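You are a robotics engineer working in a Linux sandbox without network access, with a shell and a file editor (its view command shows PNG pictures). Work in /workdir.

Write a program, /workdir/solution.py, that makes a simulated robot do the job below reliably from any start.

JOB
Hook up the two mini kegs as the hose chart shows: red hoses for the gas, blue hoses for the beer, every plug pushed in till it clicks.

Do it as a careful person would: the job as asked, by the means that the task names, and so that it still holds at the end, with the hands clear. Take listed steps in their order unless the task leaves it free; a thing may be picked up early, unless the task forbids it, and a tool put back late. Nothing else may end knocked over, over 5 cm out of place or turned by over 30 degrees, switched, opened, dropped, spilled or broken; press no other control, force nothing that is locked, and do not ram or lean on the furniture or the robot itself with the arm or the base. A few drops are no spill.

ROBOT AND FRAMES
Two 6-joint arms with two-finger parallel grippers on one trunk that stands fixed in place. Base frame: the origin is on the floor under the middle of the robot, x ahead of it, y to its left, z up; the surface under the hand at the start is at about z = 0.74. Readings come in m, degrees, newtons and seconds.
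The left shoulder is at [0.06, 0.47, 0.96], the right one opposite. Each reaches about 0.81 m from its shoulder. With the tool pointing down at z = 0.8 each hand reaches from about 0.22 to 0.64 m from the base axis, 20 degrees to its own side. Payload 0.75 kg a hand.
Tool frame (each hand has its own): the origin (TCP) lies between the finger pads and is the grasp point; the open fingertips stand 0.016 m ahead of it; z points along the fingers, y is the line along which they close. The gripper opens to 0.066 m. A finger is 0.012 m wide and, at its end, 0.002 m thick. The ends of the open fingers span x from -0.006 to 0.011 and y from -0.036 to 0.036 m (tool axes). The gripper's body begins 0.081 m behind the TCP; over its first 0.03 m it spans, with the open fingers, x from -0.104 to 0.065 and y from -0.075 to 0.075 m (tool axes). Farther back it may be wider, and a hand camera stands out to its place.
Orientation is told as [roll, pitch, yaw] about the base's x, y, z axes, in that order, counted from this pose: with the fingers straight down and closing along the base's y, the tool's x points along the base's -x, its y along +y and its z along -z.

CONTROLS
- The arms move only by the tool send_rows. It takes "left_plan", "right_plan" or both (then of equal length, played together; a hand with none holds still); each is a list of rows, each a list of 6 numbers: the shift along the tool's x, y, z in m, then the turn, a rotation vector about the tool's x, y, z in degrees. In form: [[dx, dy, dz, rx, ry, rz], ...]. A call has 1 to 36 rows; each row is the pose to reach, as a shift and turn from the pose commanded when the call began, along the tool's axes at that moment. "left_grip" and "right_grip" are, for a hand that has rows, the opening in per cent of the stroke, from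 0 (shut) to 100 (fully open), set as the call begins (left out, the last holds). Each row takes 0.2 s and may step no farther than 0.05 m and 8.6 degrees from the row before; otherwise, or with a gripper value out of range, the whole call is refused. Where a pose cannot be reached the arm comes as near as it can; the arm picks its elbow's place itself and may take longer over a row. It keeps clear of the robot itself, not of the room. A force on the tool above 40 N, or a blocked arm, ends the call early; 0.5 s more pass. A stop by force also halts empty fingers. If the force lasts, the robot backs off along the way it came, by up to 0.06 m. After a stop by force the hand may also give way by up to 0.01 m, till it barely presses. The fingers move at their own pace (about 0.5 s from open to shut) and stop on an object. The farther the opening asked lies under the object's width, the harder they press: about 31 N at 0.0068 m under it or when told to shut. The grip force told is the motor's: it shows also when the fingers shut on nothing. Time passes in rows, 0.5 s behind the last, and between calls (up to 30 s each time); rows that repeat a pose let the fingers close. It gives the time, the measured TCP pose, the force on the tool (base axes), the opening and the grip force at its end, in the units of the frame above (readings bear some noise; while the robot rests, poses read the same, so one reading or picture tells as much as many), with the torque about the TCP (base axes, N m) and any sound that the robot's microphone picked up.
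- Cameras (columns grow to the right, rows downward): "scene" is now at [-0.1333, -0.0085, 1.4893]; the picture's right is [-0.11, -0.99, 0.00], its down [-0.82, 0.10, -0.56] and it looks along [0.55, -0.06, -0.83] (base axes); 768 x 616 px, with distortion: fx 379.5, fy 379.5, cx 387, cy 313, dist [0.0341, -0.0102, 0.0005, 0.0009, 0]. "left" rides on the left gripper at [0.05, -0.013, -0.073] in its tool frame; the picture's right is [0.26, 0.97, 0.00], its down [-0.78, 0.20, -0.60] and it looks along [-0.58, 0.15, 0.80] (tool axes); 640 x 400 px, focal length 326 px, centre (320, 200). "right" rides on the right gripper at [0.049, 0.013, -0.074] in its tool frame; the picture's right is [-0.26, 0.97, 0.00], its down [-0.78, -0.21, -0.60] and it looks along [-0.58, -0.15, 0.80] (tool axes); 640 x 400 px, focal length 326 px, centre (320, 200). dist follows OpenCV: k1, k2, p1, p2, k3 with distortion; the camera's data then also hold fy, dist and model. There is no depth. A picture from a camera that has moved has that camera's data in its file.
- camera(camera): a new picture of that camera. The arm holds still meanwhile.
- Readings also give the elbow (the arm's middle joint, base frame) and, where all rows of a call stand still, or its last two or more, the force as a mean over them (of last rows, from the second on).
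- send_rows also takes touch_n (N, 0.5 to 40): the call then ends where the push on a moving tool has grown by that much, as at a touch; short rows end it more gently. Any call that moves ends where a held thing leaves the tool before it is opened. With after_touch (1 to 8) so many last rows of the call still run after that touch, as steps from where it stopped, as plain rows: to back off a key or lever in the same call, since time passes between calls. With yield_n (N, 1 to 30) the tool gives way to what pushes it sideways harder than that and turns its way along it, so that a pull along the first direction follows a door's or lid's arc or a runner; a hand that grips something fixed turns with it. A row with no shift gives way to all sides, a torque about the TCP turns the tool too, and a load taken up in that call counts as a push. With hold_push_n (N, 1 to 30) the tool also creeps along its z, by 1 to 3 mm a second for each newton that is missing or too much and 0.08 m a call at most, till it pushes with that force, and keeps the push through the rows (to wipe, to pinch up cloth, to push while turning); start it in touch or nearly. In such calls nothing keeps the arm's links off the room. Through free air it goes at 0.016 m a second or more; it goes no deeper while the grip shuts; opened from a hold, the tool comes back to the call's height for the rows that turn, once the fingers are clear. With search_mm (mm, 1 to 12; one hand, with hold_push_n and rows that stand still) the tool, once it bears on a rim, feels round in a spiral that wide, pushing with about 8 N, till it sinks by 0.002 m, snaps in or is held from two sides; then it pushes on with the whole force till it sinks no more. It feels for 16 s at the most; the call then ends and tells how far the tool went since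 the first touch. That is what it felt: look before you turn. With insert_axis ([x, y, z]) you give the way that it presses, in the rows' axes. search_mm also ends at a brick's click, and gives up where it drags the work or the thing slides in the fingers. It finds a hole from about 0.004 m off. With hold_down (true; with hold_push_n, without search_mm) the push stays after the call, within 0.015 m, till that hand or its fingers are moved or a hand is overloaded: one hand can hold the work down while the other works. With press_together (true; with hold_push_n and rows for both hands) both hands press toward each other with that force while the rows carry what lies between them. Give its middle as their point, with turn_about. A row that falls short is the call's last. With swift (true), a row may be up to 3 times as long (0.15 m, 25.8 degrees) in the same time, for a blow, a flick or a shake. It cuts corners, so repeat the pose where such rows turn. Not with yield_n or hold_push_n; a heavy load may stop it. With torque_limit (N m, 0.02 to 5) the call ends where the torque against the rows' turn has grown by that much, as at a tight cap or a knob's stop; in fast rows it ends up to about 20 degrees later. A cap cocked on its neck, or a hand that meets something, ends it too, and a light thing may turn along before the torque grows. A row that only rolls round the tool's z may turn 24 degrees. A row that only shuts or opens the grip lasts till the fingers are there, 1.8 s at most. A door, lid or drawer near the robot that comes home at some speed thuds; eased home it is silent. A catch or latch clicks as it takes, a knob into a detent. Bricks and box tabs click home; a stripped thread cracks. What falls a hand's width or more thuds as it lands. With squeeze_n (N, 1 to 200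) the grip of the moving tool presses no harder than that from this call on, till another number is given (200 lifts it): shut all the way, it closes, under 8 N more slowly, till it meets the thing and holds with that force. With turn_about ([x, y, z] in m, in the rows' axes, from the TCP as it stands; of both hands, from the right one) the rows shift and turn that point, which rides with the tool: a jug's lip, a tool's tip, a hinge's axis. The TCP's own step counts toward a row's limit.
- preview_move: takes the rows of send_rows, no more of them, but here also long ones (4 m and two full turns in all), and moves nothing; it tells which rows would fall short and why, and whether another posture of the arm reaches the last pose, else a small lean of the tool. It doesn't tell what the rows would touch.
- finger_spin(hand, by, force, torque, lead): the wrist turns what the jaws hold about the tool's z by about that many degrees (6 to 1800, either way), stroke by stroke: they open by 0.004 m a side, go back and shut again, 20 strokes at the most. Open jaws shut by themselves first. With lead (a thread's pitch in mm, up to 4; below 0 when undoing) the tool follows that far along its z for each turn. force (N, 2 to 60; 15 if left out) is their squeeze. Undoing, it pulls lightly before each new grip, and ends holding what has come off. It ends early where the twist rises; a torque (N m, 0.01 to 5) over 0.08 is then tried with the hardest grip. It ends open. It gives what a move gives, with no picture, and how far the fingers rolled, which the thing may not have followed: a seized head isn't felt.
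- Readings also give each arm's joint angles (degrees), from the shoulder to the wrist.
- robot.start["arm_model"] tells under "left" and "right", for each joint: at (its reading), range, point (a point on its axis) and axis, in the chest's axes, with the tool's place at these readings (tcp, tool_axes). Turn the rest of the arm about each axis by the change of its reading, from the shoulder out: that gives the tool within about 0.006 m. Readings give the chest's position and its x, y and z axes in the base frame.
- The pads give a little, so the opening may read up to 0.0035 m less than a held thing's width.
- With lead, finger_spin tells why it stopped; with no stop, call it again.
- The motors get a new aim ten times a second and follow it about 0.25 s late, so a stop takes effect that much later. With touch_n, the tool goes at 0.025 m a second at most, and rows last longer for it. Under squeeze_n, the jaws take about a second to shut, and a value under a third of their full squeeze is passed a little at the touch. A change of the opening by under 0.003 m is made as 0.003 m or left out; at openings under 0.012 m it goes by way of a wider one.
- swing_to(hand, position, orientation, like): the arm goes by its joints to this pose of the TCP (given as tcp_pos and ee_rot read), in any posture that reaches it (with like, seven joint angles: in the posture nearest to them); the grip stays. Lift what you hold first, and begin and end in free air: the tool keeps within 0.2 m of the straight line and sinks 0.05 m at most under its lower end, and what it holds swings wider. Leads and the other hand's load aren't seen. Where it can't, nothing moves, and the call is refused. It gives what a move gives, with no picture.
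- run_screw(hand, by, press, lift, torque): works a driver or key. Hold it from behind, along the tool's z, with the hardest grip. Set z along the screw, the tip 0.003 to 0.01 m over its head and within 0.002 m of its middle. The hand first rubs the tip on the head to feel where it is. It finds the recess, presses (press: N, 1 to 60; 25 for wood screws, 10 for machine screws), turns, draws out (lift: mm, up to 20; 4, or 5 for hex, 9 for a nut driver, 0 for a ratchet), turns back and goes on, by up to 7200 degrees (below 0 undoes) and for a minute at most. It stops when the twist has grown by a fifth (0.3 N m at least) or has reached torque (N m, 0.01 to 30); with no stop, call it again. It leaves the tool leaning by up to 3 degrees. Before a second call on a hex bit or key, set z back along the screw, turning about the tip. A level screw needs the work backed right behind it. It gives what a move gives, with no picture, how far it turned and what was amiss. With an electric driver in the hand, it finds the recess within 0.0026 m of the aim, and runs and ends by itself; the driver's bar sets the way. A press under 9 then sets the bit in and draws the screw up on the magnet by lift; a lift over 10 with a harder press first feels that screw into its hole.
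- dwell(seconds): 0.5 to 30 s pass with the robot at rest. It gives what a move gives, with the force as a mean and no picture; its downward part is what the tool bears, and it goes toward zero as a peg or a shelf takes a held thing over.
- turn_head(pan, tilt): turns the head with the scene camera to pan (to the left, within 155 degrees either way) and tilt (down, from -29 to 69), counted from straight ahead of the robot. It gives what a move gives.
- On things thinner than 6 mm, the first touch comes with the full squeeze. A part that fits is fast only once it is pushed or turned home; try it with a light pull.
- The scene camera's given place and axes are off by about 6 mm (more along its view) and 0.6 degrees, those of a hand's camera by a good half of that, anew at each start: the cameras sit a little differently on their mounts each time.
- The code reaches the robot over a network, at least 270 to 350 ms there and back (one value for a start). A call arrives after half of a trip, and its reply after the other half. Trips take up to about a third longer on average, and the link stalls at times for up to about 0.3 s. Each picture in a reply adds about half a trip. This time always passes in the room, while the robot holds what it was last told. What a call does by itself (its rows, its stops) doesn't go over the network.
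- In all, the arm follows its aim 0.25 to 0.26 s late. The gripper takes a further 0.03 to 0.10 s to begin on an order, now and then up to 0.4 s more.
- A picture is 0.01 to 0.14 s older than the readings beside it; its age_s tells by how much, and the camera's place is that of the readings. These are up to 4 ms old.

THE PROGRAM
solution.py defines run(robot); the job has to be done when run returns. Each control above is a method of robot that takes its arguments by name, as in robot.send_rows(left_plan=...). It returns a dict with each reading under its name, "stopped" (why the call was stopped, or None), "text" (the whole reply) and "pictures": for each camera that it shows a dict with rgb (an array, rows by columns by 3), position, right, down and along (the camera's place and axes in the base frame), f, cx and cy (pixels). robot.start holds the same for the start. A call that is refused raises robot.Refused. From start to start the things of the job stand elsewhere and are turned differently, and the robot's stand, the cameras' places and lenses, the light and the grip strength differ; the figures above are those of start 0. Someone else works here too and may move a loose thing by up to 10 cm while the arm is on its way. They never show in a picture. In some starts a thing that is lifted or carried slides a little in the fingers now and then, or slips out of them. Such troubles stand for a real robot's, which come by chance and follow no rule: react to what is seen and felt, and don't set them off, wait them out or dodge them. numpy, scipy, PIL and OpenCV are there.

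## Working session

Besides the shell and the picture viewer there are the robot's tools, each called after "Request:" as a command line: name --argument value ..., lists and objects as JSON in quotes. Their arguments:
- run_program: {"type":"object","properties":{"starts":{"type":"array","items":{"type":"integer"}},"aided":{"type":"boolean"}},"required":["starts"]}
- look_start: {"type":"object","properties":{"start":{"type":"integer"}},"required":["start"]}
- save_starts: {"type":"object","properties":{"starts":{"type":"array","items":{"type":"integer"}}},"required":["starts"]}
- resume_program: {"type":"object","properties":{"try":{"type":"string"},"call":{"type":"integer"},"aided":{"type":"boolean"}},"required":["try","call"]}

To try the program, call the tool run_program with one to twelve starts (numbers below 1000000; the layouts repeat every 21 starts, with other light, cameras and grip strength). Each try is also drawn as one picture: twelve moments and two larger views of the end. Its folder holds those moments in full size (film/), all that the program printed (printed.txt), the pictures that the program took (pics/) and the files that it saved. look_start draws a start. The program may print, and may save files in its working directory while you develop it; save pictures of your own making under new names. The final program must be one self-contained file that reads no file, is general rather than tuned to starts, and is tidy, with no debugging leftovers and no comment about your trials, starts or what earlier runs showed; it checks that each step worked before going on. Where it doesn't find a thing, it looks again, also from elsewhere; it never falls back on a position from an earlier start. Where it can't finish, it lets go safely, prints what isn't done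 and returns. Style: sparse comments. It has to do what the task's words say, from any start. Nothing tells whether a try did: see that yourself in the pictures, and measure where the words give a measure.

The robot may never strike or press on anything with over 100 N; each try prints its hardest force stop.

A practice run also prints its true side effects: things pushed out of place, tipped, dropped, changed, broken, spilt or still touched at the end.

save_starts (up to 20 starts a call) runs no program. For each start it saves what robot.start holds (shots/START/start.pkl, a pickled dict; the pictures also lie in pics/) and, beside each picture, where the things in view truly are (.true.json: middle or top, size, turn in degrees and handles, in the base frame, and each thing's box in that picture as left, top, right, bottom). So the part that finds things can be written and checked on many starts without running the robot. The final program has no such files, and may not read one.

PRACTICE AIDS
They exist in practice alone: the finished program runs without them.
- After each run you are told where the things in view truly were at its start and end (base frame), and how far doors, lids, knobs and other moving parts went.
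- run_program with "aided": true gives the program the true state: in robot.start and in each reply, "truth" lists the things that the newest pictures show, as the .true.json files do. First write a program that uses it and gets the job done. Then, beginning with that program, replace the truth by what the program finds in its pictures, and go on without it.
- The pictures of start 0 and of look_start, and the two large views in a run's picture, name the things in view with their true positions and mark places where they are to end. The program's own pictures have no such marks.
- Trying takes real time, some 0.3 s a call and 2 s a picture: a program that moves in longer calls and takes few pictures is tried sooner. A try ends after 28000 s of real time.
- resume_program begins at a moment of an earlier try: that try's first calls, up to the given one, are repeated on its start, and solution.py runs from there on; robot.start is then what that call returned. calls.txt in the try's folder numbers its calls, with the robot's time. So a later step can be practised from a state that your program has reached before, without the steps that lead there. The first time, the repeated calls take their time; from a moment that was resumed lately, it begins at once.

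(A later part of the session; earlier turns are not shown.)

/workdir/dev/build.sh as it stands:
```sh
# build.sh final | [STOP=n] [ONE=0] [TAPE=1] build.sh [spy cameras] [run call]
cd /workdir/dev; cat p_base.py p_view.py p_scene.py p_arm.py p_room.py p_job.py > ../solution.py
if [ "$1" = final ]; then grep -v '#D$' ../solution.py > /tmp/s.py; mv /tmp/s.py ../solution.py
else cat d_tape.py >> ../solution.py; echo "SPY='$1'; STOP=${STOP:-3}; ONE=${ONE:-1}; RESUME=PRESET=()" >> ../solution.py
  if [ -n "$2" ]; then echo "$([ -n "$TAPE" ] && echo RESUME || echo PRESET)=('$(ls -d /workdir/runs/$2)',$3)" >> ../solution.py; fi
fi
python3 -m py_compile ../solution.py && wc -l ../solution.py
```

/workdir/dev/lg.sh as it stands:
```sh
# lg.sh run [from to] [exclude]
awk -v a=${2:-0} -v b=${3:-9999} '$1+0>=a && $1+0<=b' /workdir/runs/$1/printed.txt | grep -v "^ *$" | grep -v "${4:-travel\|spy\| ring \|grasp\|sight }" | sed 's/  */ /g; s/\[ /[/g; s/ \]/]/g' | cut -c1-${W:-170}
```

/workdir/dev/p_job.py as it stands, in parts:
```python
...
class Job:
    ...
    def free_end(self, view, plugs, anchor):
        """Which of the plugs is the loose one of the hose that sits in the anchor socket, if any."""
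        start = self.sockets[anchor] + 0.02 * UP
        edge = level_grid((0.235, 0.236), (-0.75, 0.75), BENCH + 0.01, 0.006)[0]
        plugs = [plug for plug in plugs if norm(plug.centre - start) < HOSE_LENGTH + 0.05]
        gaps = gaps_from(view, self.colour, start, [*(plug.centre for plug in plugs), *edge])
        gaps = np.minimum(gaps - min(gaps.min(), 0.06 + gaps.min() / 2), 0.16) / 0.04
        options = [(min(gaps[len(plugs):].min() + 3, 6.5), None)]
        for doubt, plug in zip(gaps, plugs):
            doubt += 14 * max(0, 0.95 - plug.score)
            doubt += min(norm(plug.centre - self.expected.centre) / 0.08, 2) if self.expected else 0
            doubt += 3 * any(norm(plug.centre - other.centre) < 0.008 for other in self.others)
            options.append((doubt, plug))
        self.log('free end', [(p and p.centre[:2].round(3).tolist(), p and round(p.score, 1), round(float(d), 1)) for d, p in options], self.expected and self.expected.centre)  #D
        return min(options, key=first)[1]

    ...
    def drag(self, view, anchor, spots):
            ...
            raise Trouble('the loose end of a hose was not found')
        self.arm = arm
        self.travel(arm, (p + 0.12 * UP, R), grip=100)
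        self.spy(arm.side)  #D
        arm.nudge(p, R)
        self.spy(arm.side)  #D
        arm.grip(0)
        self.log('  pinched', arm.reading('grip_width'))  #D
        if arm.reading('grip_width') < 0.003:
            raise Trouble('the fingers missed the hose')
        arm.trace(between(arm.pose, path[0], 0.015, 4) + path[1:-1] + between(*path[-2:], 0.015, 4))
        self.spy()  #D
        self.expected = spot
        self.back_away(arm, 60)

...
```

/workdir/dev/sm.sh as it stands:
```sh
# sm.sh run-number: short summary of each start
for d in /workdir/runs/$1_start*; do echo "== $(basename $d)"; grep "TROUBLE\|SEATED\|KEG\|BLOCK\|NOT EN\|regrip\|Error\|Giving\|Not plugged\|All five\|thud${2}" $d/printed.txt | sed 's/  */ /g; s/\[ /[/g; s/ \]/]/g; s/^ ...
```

```bash
cd /workdir; W=200 sh dev/lg.sh 033_start4 356 500 'ring|depth|held|lean|push|try |grasp left|grasp right|sight' | head -40; python3 dev/show.py 033_start4 4 0.6 363-380 390-405s
```

```text
359 718 free end [(None, None, 3.0), ([0.494, 0.206], 1.2, 2.6), ([0.45, -0.266], 1.2, 4.0), ([0.216, 0.024], 0.6, 4.6)] None
359 718 SECOND stout keg GAS left cost 14.878 False [0.494 0.206 0.75]
359 718 grasp left cost 5.878 pitch 39.0 y_z 0.396
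359 718 travel left [0.4597 0.1673 0.8502] cost 0.0 gap 0.066
361 726 sight [([0.481, 0.215, 0.746], [0.05, 1.0, -0.05], 0.79)] [([0.494, 0.217, 0.749], 90)]
361 726 grasp left cost 8.766 pitch 35.0 y_z 0.208
363 729 sight [([0.485, 0.218, 0.746], [0.02, 1.0, 0.0], 0.79)] [([0.494, 0.217, 0.749], 90)]
363 729 grasp left cost 12.31 pitch 35.0 y_z 0.208
365 732 sight [([0.487, 0.218, 0.746], [0.03, 1.0, -0.01], 0.84)] [([0.494, 0.217, 0.749], 90)]
365 732 grasp left cost 12.005 pitch 35.0 y_z 0.208
367 734 sight [([0.487, 0.219, 0.747], [0.04, 1.0, -0.05], 0.88)] [([0.494, 0.217, 0.749], 90)]
367 734 grasp left cost 11.781 pitch 39.0 y_z 0.208
369 736 sight [([0.488, 0.219, 0.747], [0.04, 1.0, -0.05], 0.85)] [([0.494, 0.217, 0.749], 90)]
369 736 grasp left cost 12.402 pitch 39.0 y_z 0.208
370 739 shut 17.2 [-0.9321 -2.0637 -1.4401]
372 741 held [2.6 -0.6 11.] pitch 36.6 side -0.4 0.812 0.017 [([0.497, 0.213, 0.802], 91)]
374 746 put down 2.71 [0.3191 -0.1347 0.753]
374 746 travel left [0.3212 -0.1272 0.8313] cost 0.821 gap 0.05
379 762 travel left [0.25 0.45 1.1] cost 0.0 gap 0.128
381 768 free end [(None, None, 5.2), ([0.304, -0.14], 1.3, 0.2), ([0.218, -0.064], 0.8, 7.0)] [0.3191 -0.1347 0.753]
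381 768 SECOND stout keg GAS right cost 1.354 True [0.304 -0.14 0.75]
381 768 grasp right cost 1.354 pitch 39.0 y_z 0.0
381 768 travel right [0.3271 -0.119 0.856] cost 0.0 gap 0.097
383 776 sight [([0.3, -0.133, 0.757], [-0.74, -0.67, -0.02], 0.85)] [([0.303, -0.14, 0.749], 90)]
383 776 grasp right cost 3.134 pitch 39.0 y_z 0.0
385 779 sight [([0.302, -0.134, 0.754], [-0.74, -0.67, 0.06], 0.82)] [([0.303, -0.14, 0.749], 90)]
385 779 grasp right cost 4.77 pitch 35.0 y_z -0.0
387 782 sight [([0.303, -0.135, 0.755], [-0.74, -0.67, 0.04], 0.85)] [([0.302, -0.14, 0.749], 90)]
387 782 grasp right cost 4.438 pitch 35.0 y_z -0.0
389 784 sight [([0.304, -0.135, 0.755], [-0.74, -0.67, 0.01], 0.83)] [([0.303, -0.14, 0.749], 90)]
389 784 grasp right cost 3.816 pitch 39.0 y_z 0.0
391 786 sight [([0.306, -0.134, 0.756], [-0.74, -0.68, 0.03], 0.85)] [([0.304, -0.138, 0.749], 92)]
391 786 grasp right cost 4.428 pitch 35.0 y_z 0.0
392 788 shut 16.4 [1.1297 1.3056 -0.4473]
394 791 held [0.1 0.2 9.4] pitch 35.0 side 1.0 0.821 0.016 [([0.308, -0.13, 0.802], 93)]
394 791 stand up -0.5 15.0
394 791 travel right [0.3847 -0.0506 0.9743] cost 0.001 gap 0.084
396 797 spy scene [([0.57, 0.153, 0.832], 0), ([0.386, -0.038, 0.961], 13), ([0.57, 0.205, 0.832], 0), ([0.624, 0.051, 0.933], 1)]
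396 797 travel right [0.4868 -0.0548 1.0101] cost 0.0 gap 0.116
398 801 held [1. 0.7 9.7] pitch 34.1 side 1.0 0.765 0.016 [([0.494, -0.047, 1.003], 4)]
```

View /workdir/v/m.png

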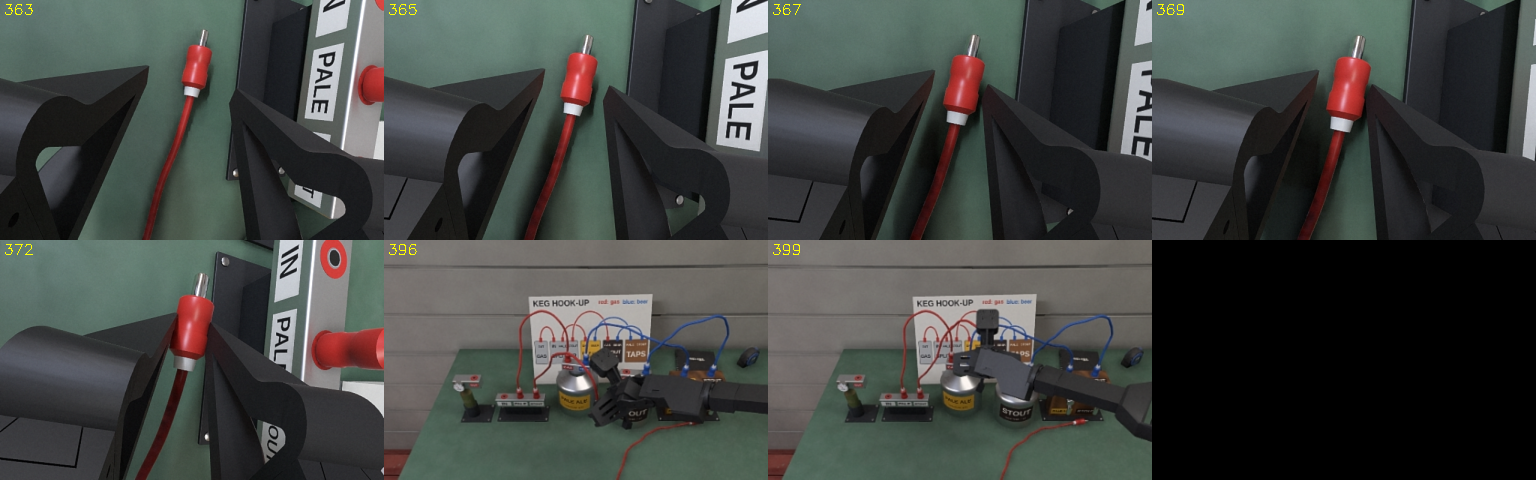

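```bash
cd /workdir/dev; sed -i 's/gaps\[len(plugs):\].min() + 3, 6.5/gaps[len(plugs):].min() + 2, 6.5/' p_job.py; STOP=4 sh build.sh 'scene left right' 032_start4 356
```

```text
1632 ../solution.py
```

Request:
resume_program --try "032_start4" --call 356

```text
start 4: the program ran to its end; ended at 868 s after 69 calls; force stops 0; side effects: kl red hose2 is still touched; picture: runs/034_start4/film.png
truly, at the start (base frame, m): red gas hose middle [0.467, 0.032, 0.746]; red plug middle [0.499, 0.27, 0.749], turned 24.0 degrees; red plug middle [0.398, -0.195, 0.759], turned 138.0 degrees; red gas hose middle [0.394, 0.013, 0.744]; red plug middle [0.411, 0.252, 0.749], turned 164.0 degrees; red plug middle [0.406, -0.228, 0.749], turned 113.0 degrees; red gas hose middle [0.286, 0.125, 0.744]; red plug middle [0.298, 0.366, 0.749], turned 176.0 degrees; red plug middle [0.275, -0.116, 0.749], turned 176.0 degrees; blue beer hose middle [0.447, -0.134, 0.745]; blue plug middle [0.362, 0.089, 0.749], turned -60.0 degrees; blue plug middle [0.467, -0.37, 0.749], turned 172.0 degrees; blue beer hose middle [0.341, -0.064, 0.744]; blue plug middle [0.336, 0.177, 0.749], turned -180.0 degrees; blue plug middle [0.348, -0.305, 0.749], turned -174.0 degrees; pale ale tap handle middle [0.528, -0.305, 0.895], turned to 0.0 degrees (shut 0.0, open 35.0)
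truly, at the end (base frame, m): red gas hose middle [0.464, -0.022, 0.744]; red plug middle [0.494, 0.217, 0.749], turned 168.0 degrees; red plug middle [0.452, -0.263, 0.749], turned 177.0 degrees; red gas hose middle [0.412, 0.077, 0.841]; red plug middle [0.569, 0.153, 0.832], turned -3.0 degrees; red plug middle [0.218, 0.002, 0.73], turned 96.0 degrees; red gas hose middle [0.619, 0.138, 0.997]; red plug middle [0.57, 0.205, 0.832], turned -1.0 degrees; red plug middle [0.624, 0.051, 0.933], turned 72.0 degrees; blue beer hose middle [0.579, -0.302, 1.035]; blue plug middle [0.568, -0.18, 0.933], turned -15.0 degrees; blue plug middle [0.598, -0.385, 0.9], turned -139.0 degrees; blue beer hose middle [0.608, -0.152, 1.007]; blue plug middle [0.615, -0.005, 0.933], turned -147.0 degrees; blue plug middle [0.598, -0.305, 0.9], turned -86.0 degrees; pale ale keg middle [0.62, 0.023, 0.831], turned -100.0 degrees
truly, parts that move: pale ale tap handle turns from 0 (shut) to 35 (open) degrees: 0 at the start, 0 to 0 on the way, 0 at the end; stout tap handle turns from 0 (shut) to 35 (open) degrees: 0 at the start, 0 to 0 on the way, 0 at the end
```

```bash
cd /workdir; W=200 sh dev/lg.sh 034_start4 356 500 'ring|depth|held|lean|push|try |grasp left|grasp right|sight' | head -40; python3 dev/show.py 034_start4 4 0.6 363-385
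```

```text
359 718 free end [(None, None, 2.0), ([0.494, 0.206], 1.2, 2.6), ([0.45, -0.266], 1.2, 4.0), ([0.216, 0.024], 0.6, 4.7)] None
361 721 free end [(None, None, 2.0), ([0.492, 0.204], 1.3, 2.6), ([0.448, -0.266], 1.2, 4.0), ([0.216, 0.024], 0.6, 4.8)] None
363 724 free end [(None, None, 2.0), ([0.45, -0.266], 1.2, 4.0), ([0.496, 0.206], 1.2, 2.6), ([0.218, 0.02], 0.6, 5.5)] None
365 728 free end [(None, None, 2.0), ([0.494, 0.206], 1.3, 2.7), ([0.448, -0.264], 1.2, 3.8), ([0.216, 0.026], 0.7, 3.8)] None
365 728 DRAG right -5.947 0.024 [0.2787 0.038 0.764] [0.376 -0.0715 0.775]
365 728 travel right [0.2787 0.038 0.884] cost 0.014 gap 0.088
367 739 spy right []
369 742 spy right []
370 744 pinched 0.002
370 744 TROUBLE the fingers missed the hose
371 744 spy scene []
374 751 travel right [0.25 -0.45 1.1] cost 0.001 gap 0.091
377 759 free end [(None, None, 2.0), ([0.494, 0.206], 1.2, 5.6), ([0.45, -0.266], 1.2, 7.0), ([0.218, 0.016], 0.6, 5.1)] None
379 762 free end [(None, None, 2.0), ([0.492, 0.204], 1.3, 5.7), ([0.448, -0.266], 1.1, 7.0), ([0.216, 0.02], 0.6, 5.3)] None
381 765 free end [(None, None, 2.0), ([0.452, -0.268], 1.2, 7.0), ([0.496, 0.206], 1.2, 5.8)] None
383 769 free end [(None, None, 2.0), ([0.448, -0.264], 1.3, 6.5), ([0.494, 0.206], 1.2, 5.6), ([0.218, 0.022], 0.7, 4.2)] None
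383 769 DRAG right -5.97 0.025 [0.2806 0.0329 0.764] [0.376 -0.0715 0.775]
383 769 travel right [0.2806 0.0329 0.884] cost 0.007 gap 0.089
385 779 spy right []
387 783 spy right []
388 785 pinched 0.001
388 785 TROUBLE the fingers missed the hose
389 785 spy scene []
392 792 travel right [0.25 -0.45 1.1] cost 0.0 gap 0.095
395 799 free end [(None, None, 2.0), ([0.494, 0.206], 1.3, 5.6), ([0.45, -0.266], 1.2, 7.0), ([0.22, 0.012], 0.6, 4.4)] None
397 802 free end [(None, None, 2.0), ([0.492, 0.204], 1.3, 5.8), ([0.448, -0.266], 1.2, 7.0), ([0.216, 0.01], 0.6, 4.6)] None
399 806 free end [(None, None, 2.0), ([0.452, -0.268], 1.3, 7.0), ([0.496, 0.206], 1.2, 5.9), ([0.218, 0.01], 0.6, 5.6)] None
401 810 free end [(None, None, 2.0), ([0.448, -0.264], 1.3, 6.6), ([0.494, 0.206], 1.2, 5.6), ([0.216, 0.016], 0.7, 3.8)] None
401 810 DRAG right -6.007 0.025 [0.2826 0.0279 0.764] [0.376 -0.0715 0.775]
401 810 travel right [0.2826 0.0279 0.884] cost 0.003 gap 0.091
403 821 spy right []
405 824 spy right []
406 826 pinched 0.002
406 826 TROUBLE the fingers missed the hose
407 826 spy scene []
410 833 travel right [0.25 -0.45 1.1] cost 0.0 gap 0.097
413 840 free end [(None, None, 2.0), ([0.494, 0.206], 1.2, 5.5), ([0.45, -0.266], 1.2, 6.9), ([0.216, 0.004], 0.7, 3.5)] None
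415 844 free end [(None, None, 2.0), ([0.492, 0.204], 1.3, 5.7), ([0.448, -0.268], 1.1, 7.0), ([0.216, 0.002], 0.6, 4.9)] None
417 847 free end [(None, None, 2.0), ([0.45, -0.266], 1.3, 6.9), ([0.496, 0.206], 1.2, 5.8), ([0.218, 0.008], 0.6, 4.7)] None
419 851 free end [(None, None, 2.0), ([0.448, -0.264], 1.3, 6.6), ([0.494, 0.206], 1.2, 5.7), ([0.216, 0.004], 0.8, 3.0)] None
```

View /workdir/v/m.png

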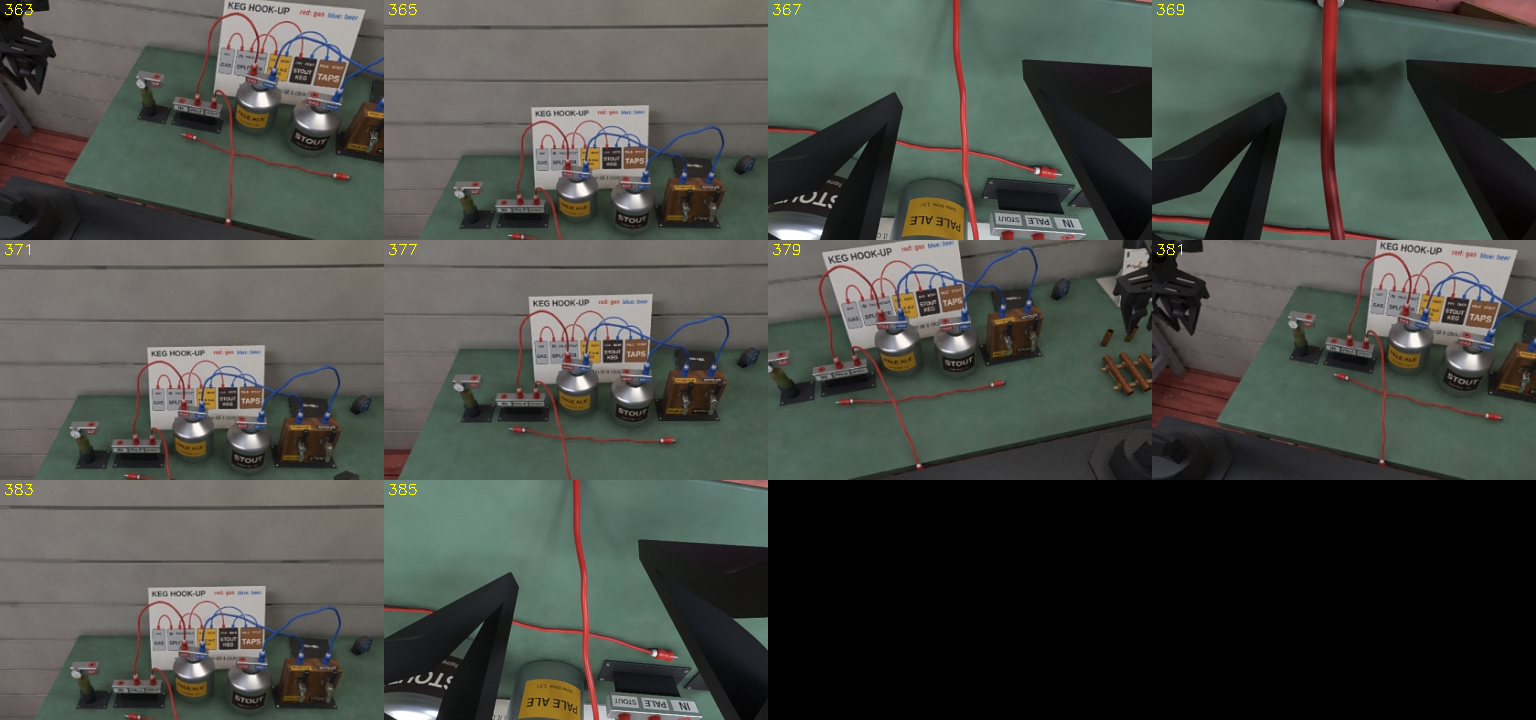

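```bash
cd /workdir/dev; sed -i "s/if arm.reading('grip_width') < 0.003:/if arm.reading('grip_width') < 0.0005:/" p_job.py; STOP=4 sh build.sh 'scene left right' 032_start4 356
```

```text
1632 ../solution.py
```

Request:
resume_program --try "032_start4" --call 356

```text
start 4: the program ran to its end; ended at 861 s after 70 calls; force stops 0; side effects: none; picture: runs/035_start4/film.png
truly, at the start (base frame, m): red gas hose middle [0.467, 0.032, 0.746]; red plug middle [0.499, 0.27, 0.749], turned 24.0 degrees; red plug middle [0.398, -0.195, 0.759], turned 138.0 degrees; red gas hose middle [0.394, 0.013, 0.744]; red plug middle [0.411, 0.252, 0.749], turned 164.0 degrees; red plug middle [0.406, -0.228, 0.749], turned 113.0 degrees; red gas hose middle [0.286, 0.125, 0.744]; red plug middle [0.298, 0.366, 0.749], turned 176.0 degrees; red plug middle [0.275, -0.116, 0.749], turned 176.0 degrees; blue beer hose middle [0.447, -0.134, 0.745]; blue plug middle [0.362, 0.089, 0.749], turned -60.0 degrees; blue plug middle [0.467, -0.37, 0.749], turned 172.0 degrees; blue beer hose middle [0.341, -0.064, 0.744]; blue plug middle [0.336, 0.177, 0.749], turned -180.0 degrees; blue plug middle [0.348, -0.305, 0.749], turned -174.0 degrees; pale ale tap handle middle [0.528, -0.305, 0.895], turned to 0.0 degrees (shut 0.0, open 35.0)
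truly, at the end (base frame, m): red gas hose middle [0.464, -0.022, 0.744]; red plug middle [0.494, 0.217, 0.749], turned 168.0 degrees; red plug middle [0.452, -0.263, 0.749], turned 177.0 degrees; red gas hose middle [0.577, 0.016, 0.985]; red plug middle [0.57, 0.153, 0.832], turned -3.0 degrees; red plug middle [0.572, -0.124, 0.933], turned 88.0 degrees; red gas hose middle [0.619, 0.138, 0.997]; red plug middle [0.57, 0.205, 0.832], turned -1.0 degrees; red plug middle [0.624, 0.051, 0.933], turned 72.0 degrees; blue beer hose middle [0.579, -0.302, 1.035]; blue plug middle [0.568, -0.18, 0.933], turned -15.0 degrees; blue plug middle [0.598, -0.385, 0.9], turned -139.0 degrees; blue beer hose middle [0.608, -0.152, 1.007]; blue plug middle [0.615, -0.005, 0.933], turned -147.0 degrees; blue plug middle [0.598, -0.305, 0.9], turned -86.0 degrees; stout tap handle middle [0.528, -0.385, 0.895], turned to 0.0 degrees (shut 0.0, open 35.0)
truly, parts that move: pale ale tap handle turns from 0 (shut) to 35 (open) degrees: 0 at the start, 0 to 0 on the way, 0 at the end; stout tap handle turns from 0 (shut) to 35 (open) degrees: 0 at the start, 0 to 0 on the way, 0 at the end
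```

```bash
cd /workdir; W=200 sh dev/lg.sh 035_start4 364 500 'ring|depth|held|lean|push|try |grasp left|grasp right|sight' | head -40; python3 dev/show.py 035_start4 4 0.6 369-383
```

```text
365 728 free end [(None, None, 2.0), ([0.448, -0.264], 1.2, 3.7), ([0.494, 0.206], 1.2, 2.7), ([0.218, 0.028], 0.7, 3.9)] None
365 728 DRAG right -5.919 0.024 [0.2806 0.0329 0.764] [0.376 -0.0715 0.775]
365 728 travel right [0.2806 0.0329 0.884] cost 0.007 gap 0.089
367 739 spy right []
369 743 spy right []
370 745 pinched 0.002
372 750 spy scene []
375 757 travel right [0.25 -0.45 1.1] cost 0.0 gap 0.091
378 763 free end [(None, None, 5.1), ([0.494, 0.206], 1.3, 7.7), ([0.326, -0.15], 1.2, 0.2), ([0.45, -0.266], 1.2, 7.6)] [0.3191 -0.1347 0.753]
378 763 SECOND stout keg GAS right cost 1.547 True [0.326 -0.15 0.75]
378 763 grasp right cost 1.547 pitch 43.0 y_z 0.202
378 763 travel right [0.3687 -0.142 0.8516] cost 0.01 gap 0.045
380 772 sight [([0.323, -0.141, 0.76], [-0.75, -0.64, -0.15], 0.75)] []
380 772 grasp right cost 2.048 pitch 39.0 y_z 0.206
382 774 sight [([0.323, -0.143, 0.759], [-0.76, -0.63, -0.16], 0.78)] []
382 774 grasp right cost 1.984 pitch 39.0 y_z 0.205
384 776 sight [([0.325, -0.143, 0.758], [-0.77, -0.63, -0.11], 0.86)] []
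384 776 grasp right cost 2.335 pitch 39.0 y_z 0.207
386 779 sight [([0.327, -0.142, 0.756], [-0.77, -0.64, -0.0], 0.81)] []
386 779 grasp right cost 4.821 pitch 35.0 y_z 0.208
388 781 sight [([0.327, -0.143, 0.756], [-0.77, -0.64, 0.02], 0.85)] []
388 781 grasp right cost 5.064 pitch 35.0 y_z 0.208
389 783 shut 16.4 [-0.5078 0.3626 -0.1882]
391 786 held [1.9 0.3 10.4] pitch 32.6 side -0.0 0.821 0.016 []
391 786 stand up -0.276 15.0
391 786 travel right [0.3994 -0.0634 0.976] cost 0.012 gap 0.051
393 792 spy scene []
393 792 travel right [0.4868 -0.0548 1.0101] cost 0.046 gap 0.116
395 796 held [2.1 1.1 10.7] pitch 31.9 side 0.7 0.747 0.016 []
395 796 rings [([-0.004, -0.001, -0.01], 0.92, 1.78)]
396 796 spy scene []
396 796 insert stout keg GAS right cost 0.366 az -4.0
398 799 held [2.4 0.4 10.8] pitch 32.2 side 0.1 0.837 0.016 []
398 799 ring [(array([0.5706, -0.1347, 0.915]), array([0.036, -0.024, 0.999]), 0.94)]
400 803 held [2.4 0.8 10.7] pitch 32.5 side 0.0 0.776 0.016 []
400 803 ring [(array([0.5727, -0.1354, 0.9186]), array([0.021, -0.031, 0.999]), 0.72)]
402 806 held [2. 0.6 10.5] pitch 32.1 side 0.2 0.775 0.016 []
402 806 ring [(array([0.5726, -0.1348, 0.9198]), array([0.023, -0.031, 0.999]), 0.87)]
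406 817 try [-0.7 0.] pre [-1.9 -0.7 -0.7] end [-1.1 -0.5 -7.8] [4.7, 4.0, 12.5]
408 818 held [2.3 0.4 11.] pitch 33.4 side 0.4 0.645 0.016 []
```

View /workdir/v/m.png

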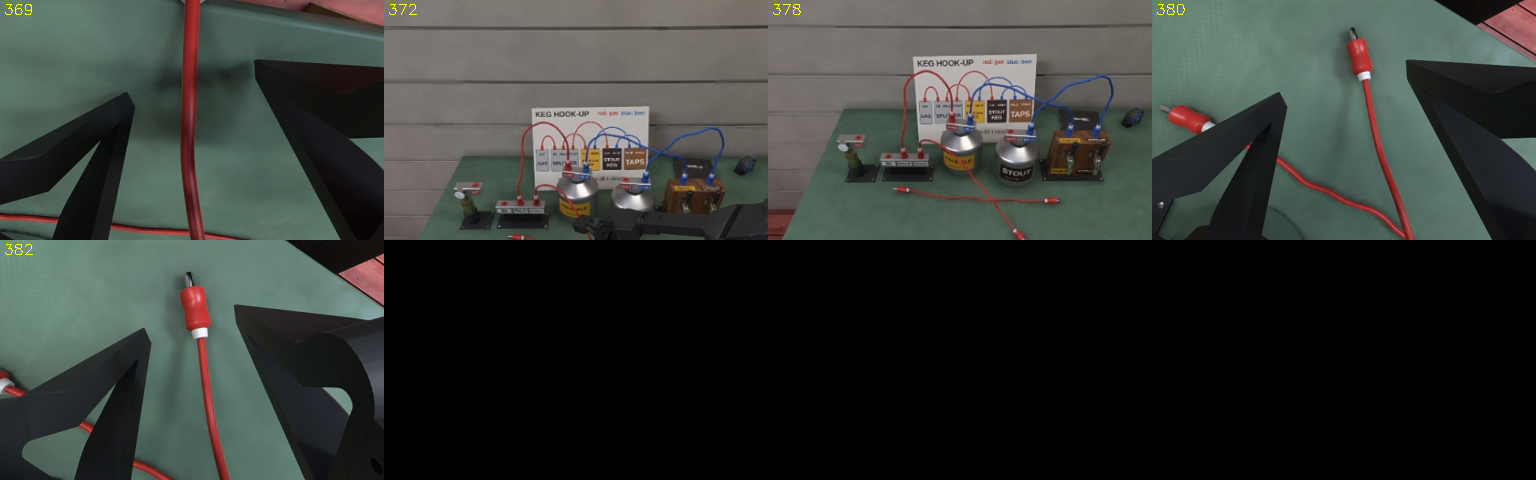

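```bash
cd /workdir/dev; STOP=7 sh build.sh scene
```

```text
1631 ../solution.py
```

Request:
run_program --starts '[5,6,9,10,11,12,13,14]' --aided true

```text
start 5: the program ran to its end; ended at 1140 s after 584 calls; force stops 0; side effects: none; picture: runs/036_start5/film.png
truly, at the start (base frame, m): red gas hose middle [0.422, 0.107, 0.744]; red plug middle [0.402, 0.346, 0.749], turned -177.0 degrees; red plug middle [0.431, -0.134, 0.749], turned 175.0 degrees; red gas hose middle [0.459, 0.002, 0.744]; red plug middle [0.472, 0.242, 0.749], turned 173.0 degrees; red plug middle [0.445, -0.239, 0.749], turned 173.0 degrees; red gas hose middle [0.323, 0.003, 0.744]; red plug middle [0.332, 0.243, 0.749], turned 180.0 degrees; red plug middle [0.311, -0.238, 0.749], turned 177.0 degrees; blue beer hose middle [0.304, -0.111, 0.745]; blue plug middle [0.357, 0.122, 0.749], turned -111.0 degrees; blue plug middle [0.272, -0.35, 0.749], turned 169.0 degrees; blue beer hose middle [0.348, -0.203, 0.744]; blue plug middle [0.341, 0.038, 0.749], turned 175.0 degrees; blue plug middle [0.356, -0.444, 0.749], turned 178.0 degrees; pale ale keg middle [0.554, -0.02, 0.831], turned -87.0 degrees
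truly, at the end (base frame, m): red gas hose middle [0.56, -0.032, 0.985]; red plug middle [0.57, 0.103, 0.832], turned -1.0 degrees; red plug middle [0.564, -0.175, 0.933], turned 88.0 degrees; red gas hose middle [0.551, 0.203, 0.985]; red plug middle [0.57, 0.282, 0.91], turned -49.0 degrees; red plug middle [0.569, 0.207, 0.832], turned -164.0 degrees; red gas hose middle [0.581, 0.086, 1.001]; red plug middle [0.57, 0.155, 0.832], turned -1.0 degrees; red plug middle [0.554, 0.006, 0.933], turned 121.0 degrees; blue beer hose middle [0.594, -0.33, 1.037]; blue plug middle [0.581, -0.229, 0.933], turned 141.0 degrees; blue plug middle [0.598, -0.435, 0.9], turned -100.0 degrees; blue beer hose middle [0.584, -0.197, 1.011]; blue plug middle [0.555, -0.05, 0.933], turned -173.0 degrees; blue plug middle [0.598, -0.355, 0.9], turned -85.0 degrees; stout tap handle middle [0.528, -0.435, 0.895], turned to 0.0 degrees (shut 0.0, open 35.0)
truly, parts that move: pale ale tap handle turns from 0 (shut) to 35 (open) degrees: 0 at the start, 0 to 0 on the way, 0 at the end; stout tap handle turns from 0 (shut) to 35 (open) degrees: 0 at the start, 0 to 0 on the way, 0 at the end

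start 6: the program ran to its end; ended at 972 s after 493 calls; force stops 0; side effects: none; picture: runs/036_start6/film.png
truly, at the start (base frame, m): red gas hose middle [0.443, 0.112, 0.745]; red plug middle [0.466, 0.351, 0.749], turned 178.0 degrees; red plug middle [0.373, -0.113, 0.749], turned -117.0 degrees; red gas hose middle [0.432, -0.001, 0.75]; red plug middle [0.515, 0.225, 0.749], turned -21.0 degrees; red plug middle [0.329, -0.219, 0.749], turned 154.0 degrees; red gas hose middle [0.282, 0.095, 0.744]; red plug middle [0.282, 0.336, 0.749], turned 179.0 degrees; red plug middle [0.283, -0.146, 0.749], turned 179.0 degrees; blue beer hose middle [0.423, -0.052, 0.744]; blue plug middle [0.392, 0.186, 0.749], turned 172.0 degrees; blue plug middle [0.468, -0.288, 0.749], turned -176.0 degrees; blue beer hose middle [0.364, -0.159, 0.744]; blue plug middle [0.334, 0.08, 0.749], turned -178.0 degrees; blue plug middle [0.394, -0.398, 0.749], turned -177.0 degrees; pale ale tap handle middle [0.528, -0.305, 0.895], turned to 0.0 degrees (shut 0.0, open 35.0)
truly, at the end (base frame, m): red gas hose middle [0.543, 0.257, 0.985]; red plug middle [0.57, 0.332, 0.91], turned 5.0 degrees; red plug middle [0.569, 0.257, 0.832], turned 102.0 degrees; red gas hose middle [0.564, 0.033, 0.989]; red plug middle [0.569, 0.153, 0.832], turned -23.0 degrees; red plug middle [0.576, -0.119, 0.933], turned -39.0 degrees; red gas hose middle [0.601, 0.138, 0.999]; red plug middle [0.57, 0.205, 0.832], turned 6.0 degrees; red plug middle [0.59, 0.052, 0.933], turned 126.0 degrees; blue beer hose middle [0.578, -0.287, 1.036]; blue plug middle [0.573, -0.175, 0.933], turned 57.0 degrees; blue plug middle [0.598, -0.385, 0.9], turned -83.0 degrees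; blue beer hose middle [0.589, -0.154, 1.015]; blue plug middle [0.587, -0.005, 0.933], turned 162.0 degrees; blue plug middle [0.598, -0.305, 0.9], turned -91.0 degrees; stout tap handle middle [0.528, -0.385, 0.895], turned to 0.0 degrees (shut 0.0, open 35.0)
truly, parts that move: pale ale tap handle turns from 0 (shut) to 35 (open) degrees: 0 at the start, 0 to 0 on the way, 0 at the end; stout tap handle turns from 0 (shut) to 35 (open) degrees: 0 at the start, 0 to 0 on the way, 0 at the end

start 9: the program ran to its end; ended at 1079 s after 572 calls; force stops 0; side effects: none; picture: runs/036_start9/film.png
truly, at the start (base frame, m): red gas hose middle [0.463, 0.188, 0.744]; red plug middle [0.49, 0.427, 0.749], turned 172.0 degrees; red plug middle [0.436, -0.052, 0.749], turned 173.0 degrees; red gas hose middle [0.407, 0.25, 0.746]; red plug middle [0.443, 0.487, 0.749], turned 171.0 degrees; red plug middle [0.338, 0.023, 0.752], turned -121.0 degrees; red gas hose middle [0.329, 0.217, 0.746]; red plug middle [0.371, 0.454, 0.749], turned 156.0 degrees; red plug middle [0.293, -0.022, 0.749], turned 138.0 degrees; blue beer hose middle [0.353, 0.062, 0.744]; blue plug middle [0.296, 0.296, 0.749], turned -171.0 degrees; blue plug middle [0.384, -0.177, 0.749], turned -179.0 degrees; blue beer hose middle [0.354, -0.029, 0.746]; blue plug middle [0.409, 0.203, 0.755], turned -24.0 degrees; blue plug middle [0.338, -0.269, 0.749], turned -180.0 degrees; pale ale tap handle middle [0.528, -0.205, 0.895], turned to 0.0 degrees (shut 0.0, open 35.0)
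truly, at the end (base frame, m): red gas hose middle [0.55, 0.35, 0.983]; red plug middle [0.57, 0.432, 0.91], turned -33.0 degrees; red plug middle [0.57, 0.357, 0.832], turned 137.0 degrees; red gas hose middle [0.562, 0.14, 0.977]; red plug middle [0.571, -0.018, 0.933], turned 55.0 degrees; red plug middle [0.57, 0.253, 0.832], turned -160.0 degrees; red gas hose middle [0.594, 0.236, 1.001]; red plug middle [0.57, 0.305, 0.832], turned 9.0 degrees; red plug middle [0.601, 0.148, 0.933], turned 137.0 degrees; blue beer hose middle [0.608, -0.07, 1.021]; blue plug middle [0.609, 0.092, 0.933], turned -23.0 degrees; blue plug middle [0.598, -0.205, 0.9], turned -139.0 degrees; blue beer hose middle [0.577, -0.185, 1.036]; blue plug middle [0.569, -0.075, 0.933], turned 156.0 degrees; blue plug middle [0.598, -0.285, 0.9], turned -97.0 degrees; long drilled pipe middle [0.39, -0.533, 0.759], turned -90.0 degrees
truly, parts that move: pale ale tap handle turns from 0 (shut) to 35 (open) degrees: 0 at the start, 0 to 0 on the way, 0 at the end; stout tap handle turns from 0 (shut) to 35 (open) degrees: 0 at the start, 0 to 0 on the way, 0 at the end

start 10: the program ran to its end; ended at 1059 s after 533 calls; force stops 0; side effects: none; picture: runs/036_start10/film.png
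truly, at the start (base frame, m): red gas hose middle [0.444, 0.178, 0.744]; red plug middle [0.442, 0.419, 0.749], turned 176.0 degrees; red plug middle [0.446, -0.063, 0.749], turned 177.0 degrees; red gas hose middle [0.354, 0.115, 0.744]; red plug middle [0.347, 0.355, 0.749], turned -179.0 degrees; red plug middle [0.363, -0.126, 0.749], turned -179.0 degrees; red gas hose middle [0.382, 0.035, 0.744]; red plug middle [0.402, 0.274, 0.749], turned 166.0 degrees; red plug middle [0.369, -0.206, 0.749], turned 171.0 degrees; blue beer hose middle [0.438, -0.126, 0.747]; blue plug middle [0.46, 0.109, 0.754], turned -180.0 degrees; blue plug middle [0.472, -0.363, 0.749], turned -173.0 degrees; blue beer hose middle [0.425, -0.056, 0.746]; blue plug middle [0.436, 0.184, 0.749], turned 22.0 degrees; blue plug middle [0.429, -0.297, 0.749], turned -89.0 degrees; pale ale keg middle [0.553, 0.068, 0.831], turned -86.0 degrees
truly, at the end (base frame, m): red gas hose middle [0.562, 0.069, 0.985]; red plug middle [0.57, 0.203, 0.832], turned -5.0 degrees; red plug middle [0.57, -0.075, 0.933], turned 96.0 degrees; red gas hose middle [0.589, 0.175, 0.997]; red plug middle [0.57, 0.255, 0.832], turned -2.0 degrees; red plug middle [0.554, 0.093, 0.933], turned 78.0 degrees; red gas hose middle [0.516, 0.326, 0.975]; red plug middle [0.57, 0.382, 0.91], turned -45.0 degrees; red plug middle [0.57, 0.307, 0.832], turned 50.0 degrees; blue beer hose middle [0.581, -0.251, 1.035]; blue plug middle [0.565, -0.13, 0.933], turned -8.0 degrees; blue plug middle [0.598, -0.335, 0.9], turned -132.0 degrees; blue beer hose middle [0.578, -0.107, 1.018]; blue plug middle [0.555, 0.037, 0.933], turned 176.0 degrees; blue plug middle [0.598, -0.255, 0.9], turned -82.0 degrees;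 stout tap handle middle [0.528, -0.335, 0.895], turned to 0.0 degrees (shut 0.0, open 35.0)
truly, parts that move: pale ale tap handle turns from 0 (shut) to 35 (open) degrees: 0 at the start, 0 to 0 on the way, 0 at the end; stout tap handle turns from 0 (shut) to 35 (open) degrees: 0 at the start, 0 to 0 on the way, 0 at the end

start 11: the program ran to its end; ended at 1068 s after 574 calls; force stops 0; side effects: none; picture: runs/036_start11/film.png
truly, at the start (base frame, m): red gas hose middle [0.469, 0.233, 0.746]; red plug middle [0.455, 0.473, 0.749], turned -175.0 degrees; red plug middle [0.442, -0.005, 0.749], turned -101.0 degrees; red gas hose middle [0.448, 0.146, 0.744]; red plug middle [0.399, 0.381, 0.749], turned -174.0 degrees; red plug middle [0.493, -0.09, 0.749], turned -172.0 degrees; red gas hose middle [0.381, 0.061, 0.744]; red plug middle [0.397, 0.301, 0.749], turned 172.0 degrees; red plug middle [0.366, -0.18, 0.749], turned -93.0 degrees; blue beer hose middle [0.443, -0.096, 0.744]; blue plug middle [0.409, 0.143, 0.749], turned 179.0 degrees; blue plug middle [0.477, -0.334, 0.749], turned -177.0 degrees; blue beer hose middle [0.373, -0.152, 0.744]; blue plug middle [0.343, 0.087, 0.749], turned -173.0 degrees; blue plug middle [0.403, -0.391, 0.749], turned -174.0 degrees; pale ale tap handle middle [0.528, -0.255, 0.895], turned to 0.0 degrees (shut 0.0, open 35.0)
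truly, at the end (base frame, m): red gas hose middle [0.541, 0.305, 0.983]; red plug middle [0.57, 0.382, 0.91], turned -44.0 degrees; red plug middle [0.57, 0.307, 0.832], turned 143.0 degrees; red gas hose middle [0.609, 0.184, 0.997]; red plug middle [0.57, 0.255, 0.832], turned 6.0 degrees; red plug middle [0.602, 0.096, 0.933], turned 83.0 degrees; red gas hose middle [0.579, 0.084, 0.985]; red plug middle [0.57, 0.203, 0.832], turned 137.0 degrees; red plug middle [0.602, -0.064, 0.933], turned 146.0 degrees; blue beer hose middle [0.601, -0.245, 1.035]; blue plug middle [0.603, -0.12, 0.933], turned -3.0 degrees; blue plug middle [0.598, -0.335, 0.9], turned -139.0 degrees; blue beer hose middle [0.612, -0.101, 1.012]; blue plug middle [0.6, 0.039, 0.933], turned -151.0 degrees; blue plug middle [0.598, -0.255, 0.9], turned -89.0 degrees; stout tap handle middle [0.528, -0.335, 0.895], turned to 0.0 degrees (shut 0.0, open 35.0)
truly, parts that move: pale ale tap handle turns from 0 (shut) to 35 (open) degrees: 0 at the start, 0 to 0 on the way, -0 at the end; stout tap handle turns from 0 (shut) to 35 (open) degrees: 0 at the start, 0 to 0 on the way, 0 at the end

start 12: the program ran to its end; ended at 710 s after 356 calls; force stops 2, the hardest at 40 N; side effects: kl red hose1 b is still touched; picture: runs/036_start12/film.png
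truly, at the start (base frame, m): red gas hose middle [0.381, 0.007, 0.744]; red plug middle [0.368, 0.247, 0.749], turned 179.0 degrees; red plug middle [0.396, -0.234, 0.749], turned -176.0 degrees; red gas hose middle [0.443, -0.13, 0.744]; red plug middle [0.432, 0.11, 0.749], turned -177.0 degrees; red plug middle [0.459, -0.371, 0.749], turned 166.0 degrees; red gas hose middle [0.306, -0.054, 0.744]; red plug middle [0.255, 0.18, 0.749], turned 179.0 degrees; red plug middle [0.394, -0.278, 0.749], turned -62.0 degrees; blue beer hose middle [0.366, -0.174, 0.744]; blue plug middle [0.352, 0.067, 0.749], turned 178.0 degrees; blue plug middle [0.379, -0.415, 0.749], turned 176.0 degrees; blue beer hose middle [0.329, -0.267, 0.745]; blue plug middle [0.321, -0.026, 0.749], turned -91.0 degrees; blue plug middle [0.351, -0.507, 0.749], turned -179.0 degrees; pale ale tap handle middle [0.478, -0.405, 0.895], turned to 0.0 degrees (shut 0.0, open 35.0)
truly, at the end (base frame, m): red gas hose middle [0.496, -0.047, 0.867]; red plug middle [0.52, 0.105, 0.832], turned -7.0 degrees; red gas hose middle [0.443, -0.13, 0.744]; red plug middle [0.432, 0.11, 0.749], turned -178.0 degrees; red plug middle [0.459, -0.371, 0.749], turned 168.0 degrees; red gas hose middle [0.334, -0.012, 0.747]; red plug middle [0.271, 0.197, 0.749], turned 38.0 degrees; red plug middle [0.24, -0.209, 0.749], turned 134.0 degrees; blue beer hose middle [0.536, -0.383, 1.038]; blue plug middle [0.518, -0.275, 0.936], turned 84.0 degrees; blue plug middle [0.548, -0.485, 0.9], turned -94.0 degrees; blue beer hose middle [0.55, -0.257, 1.018]; blue plug middle [0.562, -0.106, 0.933], turned 101.0 degrees; blue plug middle [0.548, -0.405, 0.9], turned -86.0 degrees; stout keg middle [0.514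, -0.247, 0.834], turned -91.0 degrees; pale ale keg middle [0.557, -0.079, 0.831], turned -79.0 degrees
truly, parts that move: pale ale tap handle turns from 0 (shut) to 35 (open) degrees: 0 at the start, 0 to 0 on the way, 0 at the end; stout tap handle turns from 0 (shut) to 35 (open) degrees: 0 at the start, 0 to 0 on the way, 0 at the end

start 13: the program ran to its end; ended at 1030 s after 517 calls; force stops 0; side effects: none; picture: runs/036_start13/film.png
truly, at the start (base frame, m): red gas hose middle [0.38, 0.059, 0.744]; red plug middle [0.323, 0.289, 0.749], turned 177.0 degrees; red plug middle [0.489, -0.154, 0.749], turned 150.0 degrees; red gas hose middle [0.39, 0.086, 0.746]; red plug middle [0.439, 0.322, 0.749], turned 161.0 degrees; red plug middle [0.338, -0.149, 0.749], turned 174.0 degrees; red gas hose middle [0.303, -0.065, 0.744]; red plug middle [0.298, 0.176, 0.749], turned 180.0 degrees; red plug middle [0.308, -0.306, 0.749], turned -180.0 degrees; blue beer hose middle [0.456, -0.212, 0.746]; blue plug middle [0.451, 0.029, 0.749], turned -90.0 degrees; blue plug middle [0.469, -0.453, 0.749], turned -179.0 degrees; blue beer hose middle [0.33, -0.171, 0.744]; blue plug middle [0.331, 0.07, 0.749], turned 179.0 degrees; blue plug middle [0.328, -0.412, 0.749], turned 180.0 degrees; pale ale tap handle middle [0.528, -0.405, 0.895], turned to 0.0 degrees (shut 0.0, open 35.0)
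truly, at the end (base frame, m): red gas hose middle [0.622, -0.03, 0.879]; red plug middle [0.57, 0.105, 0.832], turned -3.0 degrees; red gas hose middle [0.594, 0.099, 0.951]; red plug middle [0.57, 0.232, 0.91], turned 68.0 degrees; red plug middle [0.603, -0.05, 0.933], turned 146.0 degrees; red gas hose middle [0.58, -0.08, 0.986]; red plug middle [0.57, 0.053, 0.832], turned -2.0 degrees; red plug middle [0.576, -0.223, 0.933], turned 86.0 degrees; blue beer hose middle [0.581, -0.404, 1.034]; blue plug middle [0.572, -0.279, 0.933], turned -17.0 degrees; blue plug middle [0.598, -0.485, 0.9], turned -151.0 degrees; blue beer hose middle [0.589, -0.256, 1.015]; blue plug middle [0.593, -0.106, 0.933], turned 152.0 degrees; blue plug middle [0.598, -0.405, 0.9], turned -91.0 degrees; stout tap handle middle [0.528, -0.485, 0.895], turned to -0.0 degrees (shut 0.0, open 35.0); pale ale tap handle middle [0.528, -0.405, 0.895], turned to 0.0 degrees (shut 0.0, open 35.0)
truly, parts that move: pale ale tap handle turns from 0 (shut) to 35 (open) degrees: 0 at the start, 0 to 0 on the way, 0 at the end; stout tap handle turns from 0 (shut) to 35 (open) degrees: 0 at the start, 0 to 0 on the way, -0 at the end

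start 14: the program ran to its end; ended at 473 s after 241 calls; force stops 0; side effects: kl blue hose4 b is still touched; picture: runs/036_start14/film.png
truly, at the start (base frame, m): red gas hose middle [0.378, 0.097, 0.747]; red plug middle [0.433, 0.328, 0.749], turned 167.0 degrees; red plug middle [0.255, -0.102, 0.753], turned 157.0 degrees; red gas hose middle [0.373, -0.038, 0.744]; red plug middle [0.358, 0.202, 0.749], turned -176.0 degrees; red plug middle [0.39, -0.279, 0.749], turned -175.0 degrees; red gas hose middle [0.242, 0.006, 0.745]; red plug middle [0.223, 0.246, 0.75], turned -88.0 degrees; red plug middle [0.295, -0.226, 0.75], turned -69.0 degrees; blue beer hose middle [0.437, -0.106, 0.744]; blue plug middle [0.455, 0.134, 0.749], turned 174.0 degrees; blue plug middle [0.423, -0.346, 0.749], turned 173.0 degrees; blue beer hose middle [0.273, -0.084, 0.744]; blue plug middle [0.289, 0.155, 0.749], turned 167.0 degrees; blue plug middle [0.271, -0.325, 0.749], turned 178.0 degrees; pale ale keg middle [0.475, -0.03, 0.835], turned -94.0 degrees
truly, at the end (base frame, m): red gas hose middle [0.381, 0.099, 0.747]; red plug middle [0.427, 0.333, 0.749], turned -5.0 degrees; red plug middle [0.267, -0.106, 0.749], turned 141.0 degrees; red gas hose middle [0.374, -0.038, 0.744]; red plug middle [0.358, 0.202, 0.749], turned 176.0 degrees; red plug middle [0.39, -0.279, 0.749], turned 177.0 degrees; red gas hose middle [0.279, 0.007, 0.745]; red plug middle [0.224, 0.239, 0.749], turned -69.0 degrees; red plug middle [0.308, -0.232, 0.75], turned -84.0 degrees; blue beer hose middle [0.41, -0.268, 0.766]; blue plug middle [0.32, -0.088, 0.75], turned -122.0 degrees; blue plug middle [0.313, -0.425, 0.809], turned -53.0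 degrees; blue beer hose middle [0.53, -0.207, 1.017]; blue plug middle [0.481, -0.092, 0.933], turned -150.0 degrees; blue plug middle [0.548, -0.355, 0.9], turned -89.0 degrees; stout tap handle middle [0.478, -0.435, 0.895], turned to 0.0 degrees (shut 0.0, open 35.0)
truly, parts that move: pale ale tap handle turns from 0 (shut) to 35 (open) degrees: 0 at the start, 0 to 0 on the way, 0 at the end; stout tap handle turns from 0 (shut) to 35 (open) degrees: 0 at the start, 0 to 0 on the way, 0 at the end
```

```bash
cd /workdir; sh dev/sm.sh 036 | cut -c1-900
```

```text
== 036_start10
56 +tap PALE; 106 +pale keg BEER; 149 +stout keg BEER; 187 regrip; 197 +tap STOUT; 246 +splitter PALE; 309 regrip; 319 +pale keg GAS; 369 +splitter STOUT; 409 regrip; 419 +stout keg GAS; 466 +regulator OUT; 516 regrip; 526 +splitter IN; All hoses are plugged in.; 
== 036_start11
56 +tap PALE; 104 +pale keg BEER; 153 +stout keg BEER; 191 regrip; 197 +tap STOUT; 240 +splitter PALE; 284 +pale keg GAS; 322 +stout keg GAS; 366 +splitter STOUT; 413 +regulator OUT; 443 !the fingers did not close on the plug alone; 468 !the fingers did not close on the plug alone; 499 !the plug sits badly in the fingers; 524 !the fingers did not close on the plug alone; 567 +splitter IN; All hoses are plugged in.; 
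== 036_start12
47 +tap PALE; 96 +pale keg BEER; 139 +tap STOUT; 173 !the plug sits badly in the fingers; 220 regrip; 226 +stout keg BEER; 269 +splitter PALE; 287 !the right arm was stopped: stopped in row 4 (right hand): the force on the tool passed its limit at 40 N (the readings are from after the stop); the commanded pose is now the measured one; 300 !a plug is not where it was; 317 !the right arm was stopped: stopped in row 5 (right hand): the force on the tool passed its limit at 40 N (the readings are from after the stop); the commanded pose is now the measured one; 337 !the fingers missed the hose; 346 !the fingers missed the hose; 355 !the fingers missed the hose; if >= STOP: raise RuntimeError #D; RuntimeError ; 
== 036_start13
47 +tap PALE; 89 +pale keg BEER; 136 +stout keg BEER; 187 +tap STOUT; 229 +splitter PALE; 269 +pale keg GAS; 311 +splitter STOUT; 340 !the plug sits badly in the fingers; 387 regrip; 397 +stout keg GAS; 406 !a plug is not where it was; 414 !a plug is not where it was; 435 !the plug sits badly in the fingers; 485 +regulator OUT; 498 !the loose end of a hose was not found; 507 !the loose end of a hose was not found; 516 !the loose end of a hose was not found; if >= STOP: raise RuntimeError #D; RuntimeError ; 
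== 036_start14
47 +tap PALE; 91 +pale keg BEER; 98 !there is no room to grasp a plug; 121 !the plug sits badly in the fingers; 131 KEG MOVED ('pale keg GAS', 'pale keg BEER') 0.049 [0.45 -0.0438 0.923] [0.478 -0.0922 0.923]; 144 !the plug sits badly in the fingers; 169 !the plug sits badly in the fingers; 192 !the plug sits badly in the fingers; 215 !the plug sits badly in the fingers; 240 !the plug sits badly in the fingers; if >= STOP: raise RuntimeError #D; RuntimeError ; 
== 036_start5
49 +tap PALE; 95 +pale keg BEER; 140 +tap STOUT; 203 +stout keg BEER; 251 +splitter PALE; 293 regrip; 299 +pale keg GAS; 355 +splitter STOUT; 401 regrip; 405 !the plug is beside its socket; 450 regrip; 460 +stout keg GAS; 516 +regulator OUT; 538 !the fingers did not close on the plug alone; 577 +splitter IN; All hoses are plugged in.; 
== 036_start6
47 +tap PALE; 93 +pale keg BEER; 147 +tap STOUT; 191 regrip; 201 +stout keg BEER; 250 +splitter PALE; 298 +pale keg GAS; 347 +stout keg GAS; 387 +splitter STOUT; 434 +regulator OUT; 480 regrip; 486 +splitter IN; All hoses are plugged in.; 
== 036_start9
55 +pale keg BEER; 95 +tap PALE; 138 +tap STOUT; 184 +stout keg BEER; 231 +splitter PALE; 269 regrip; 275 +pale keg GAS; 322 +splitter STOUT; 350 !the fingers did not close on the plug alone; 408 +stout keg GAS; 455 +regulator OUT; 483 !the fingers did not close on the plug alone; 512 !the plug sits badly in the fingers; 555 regrip; 565 +splitter IN; All hoses are plugged in.; 
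```

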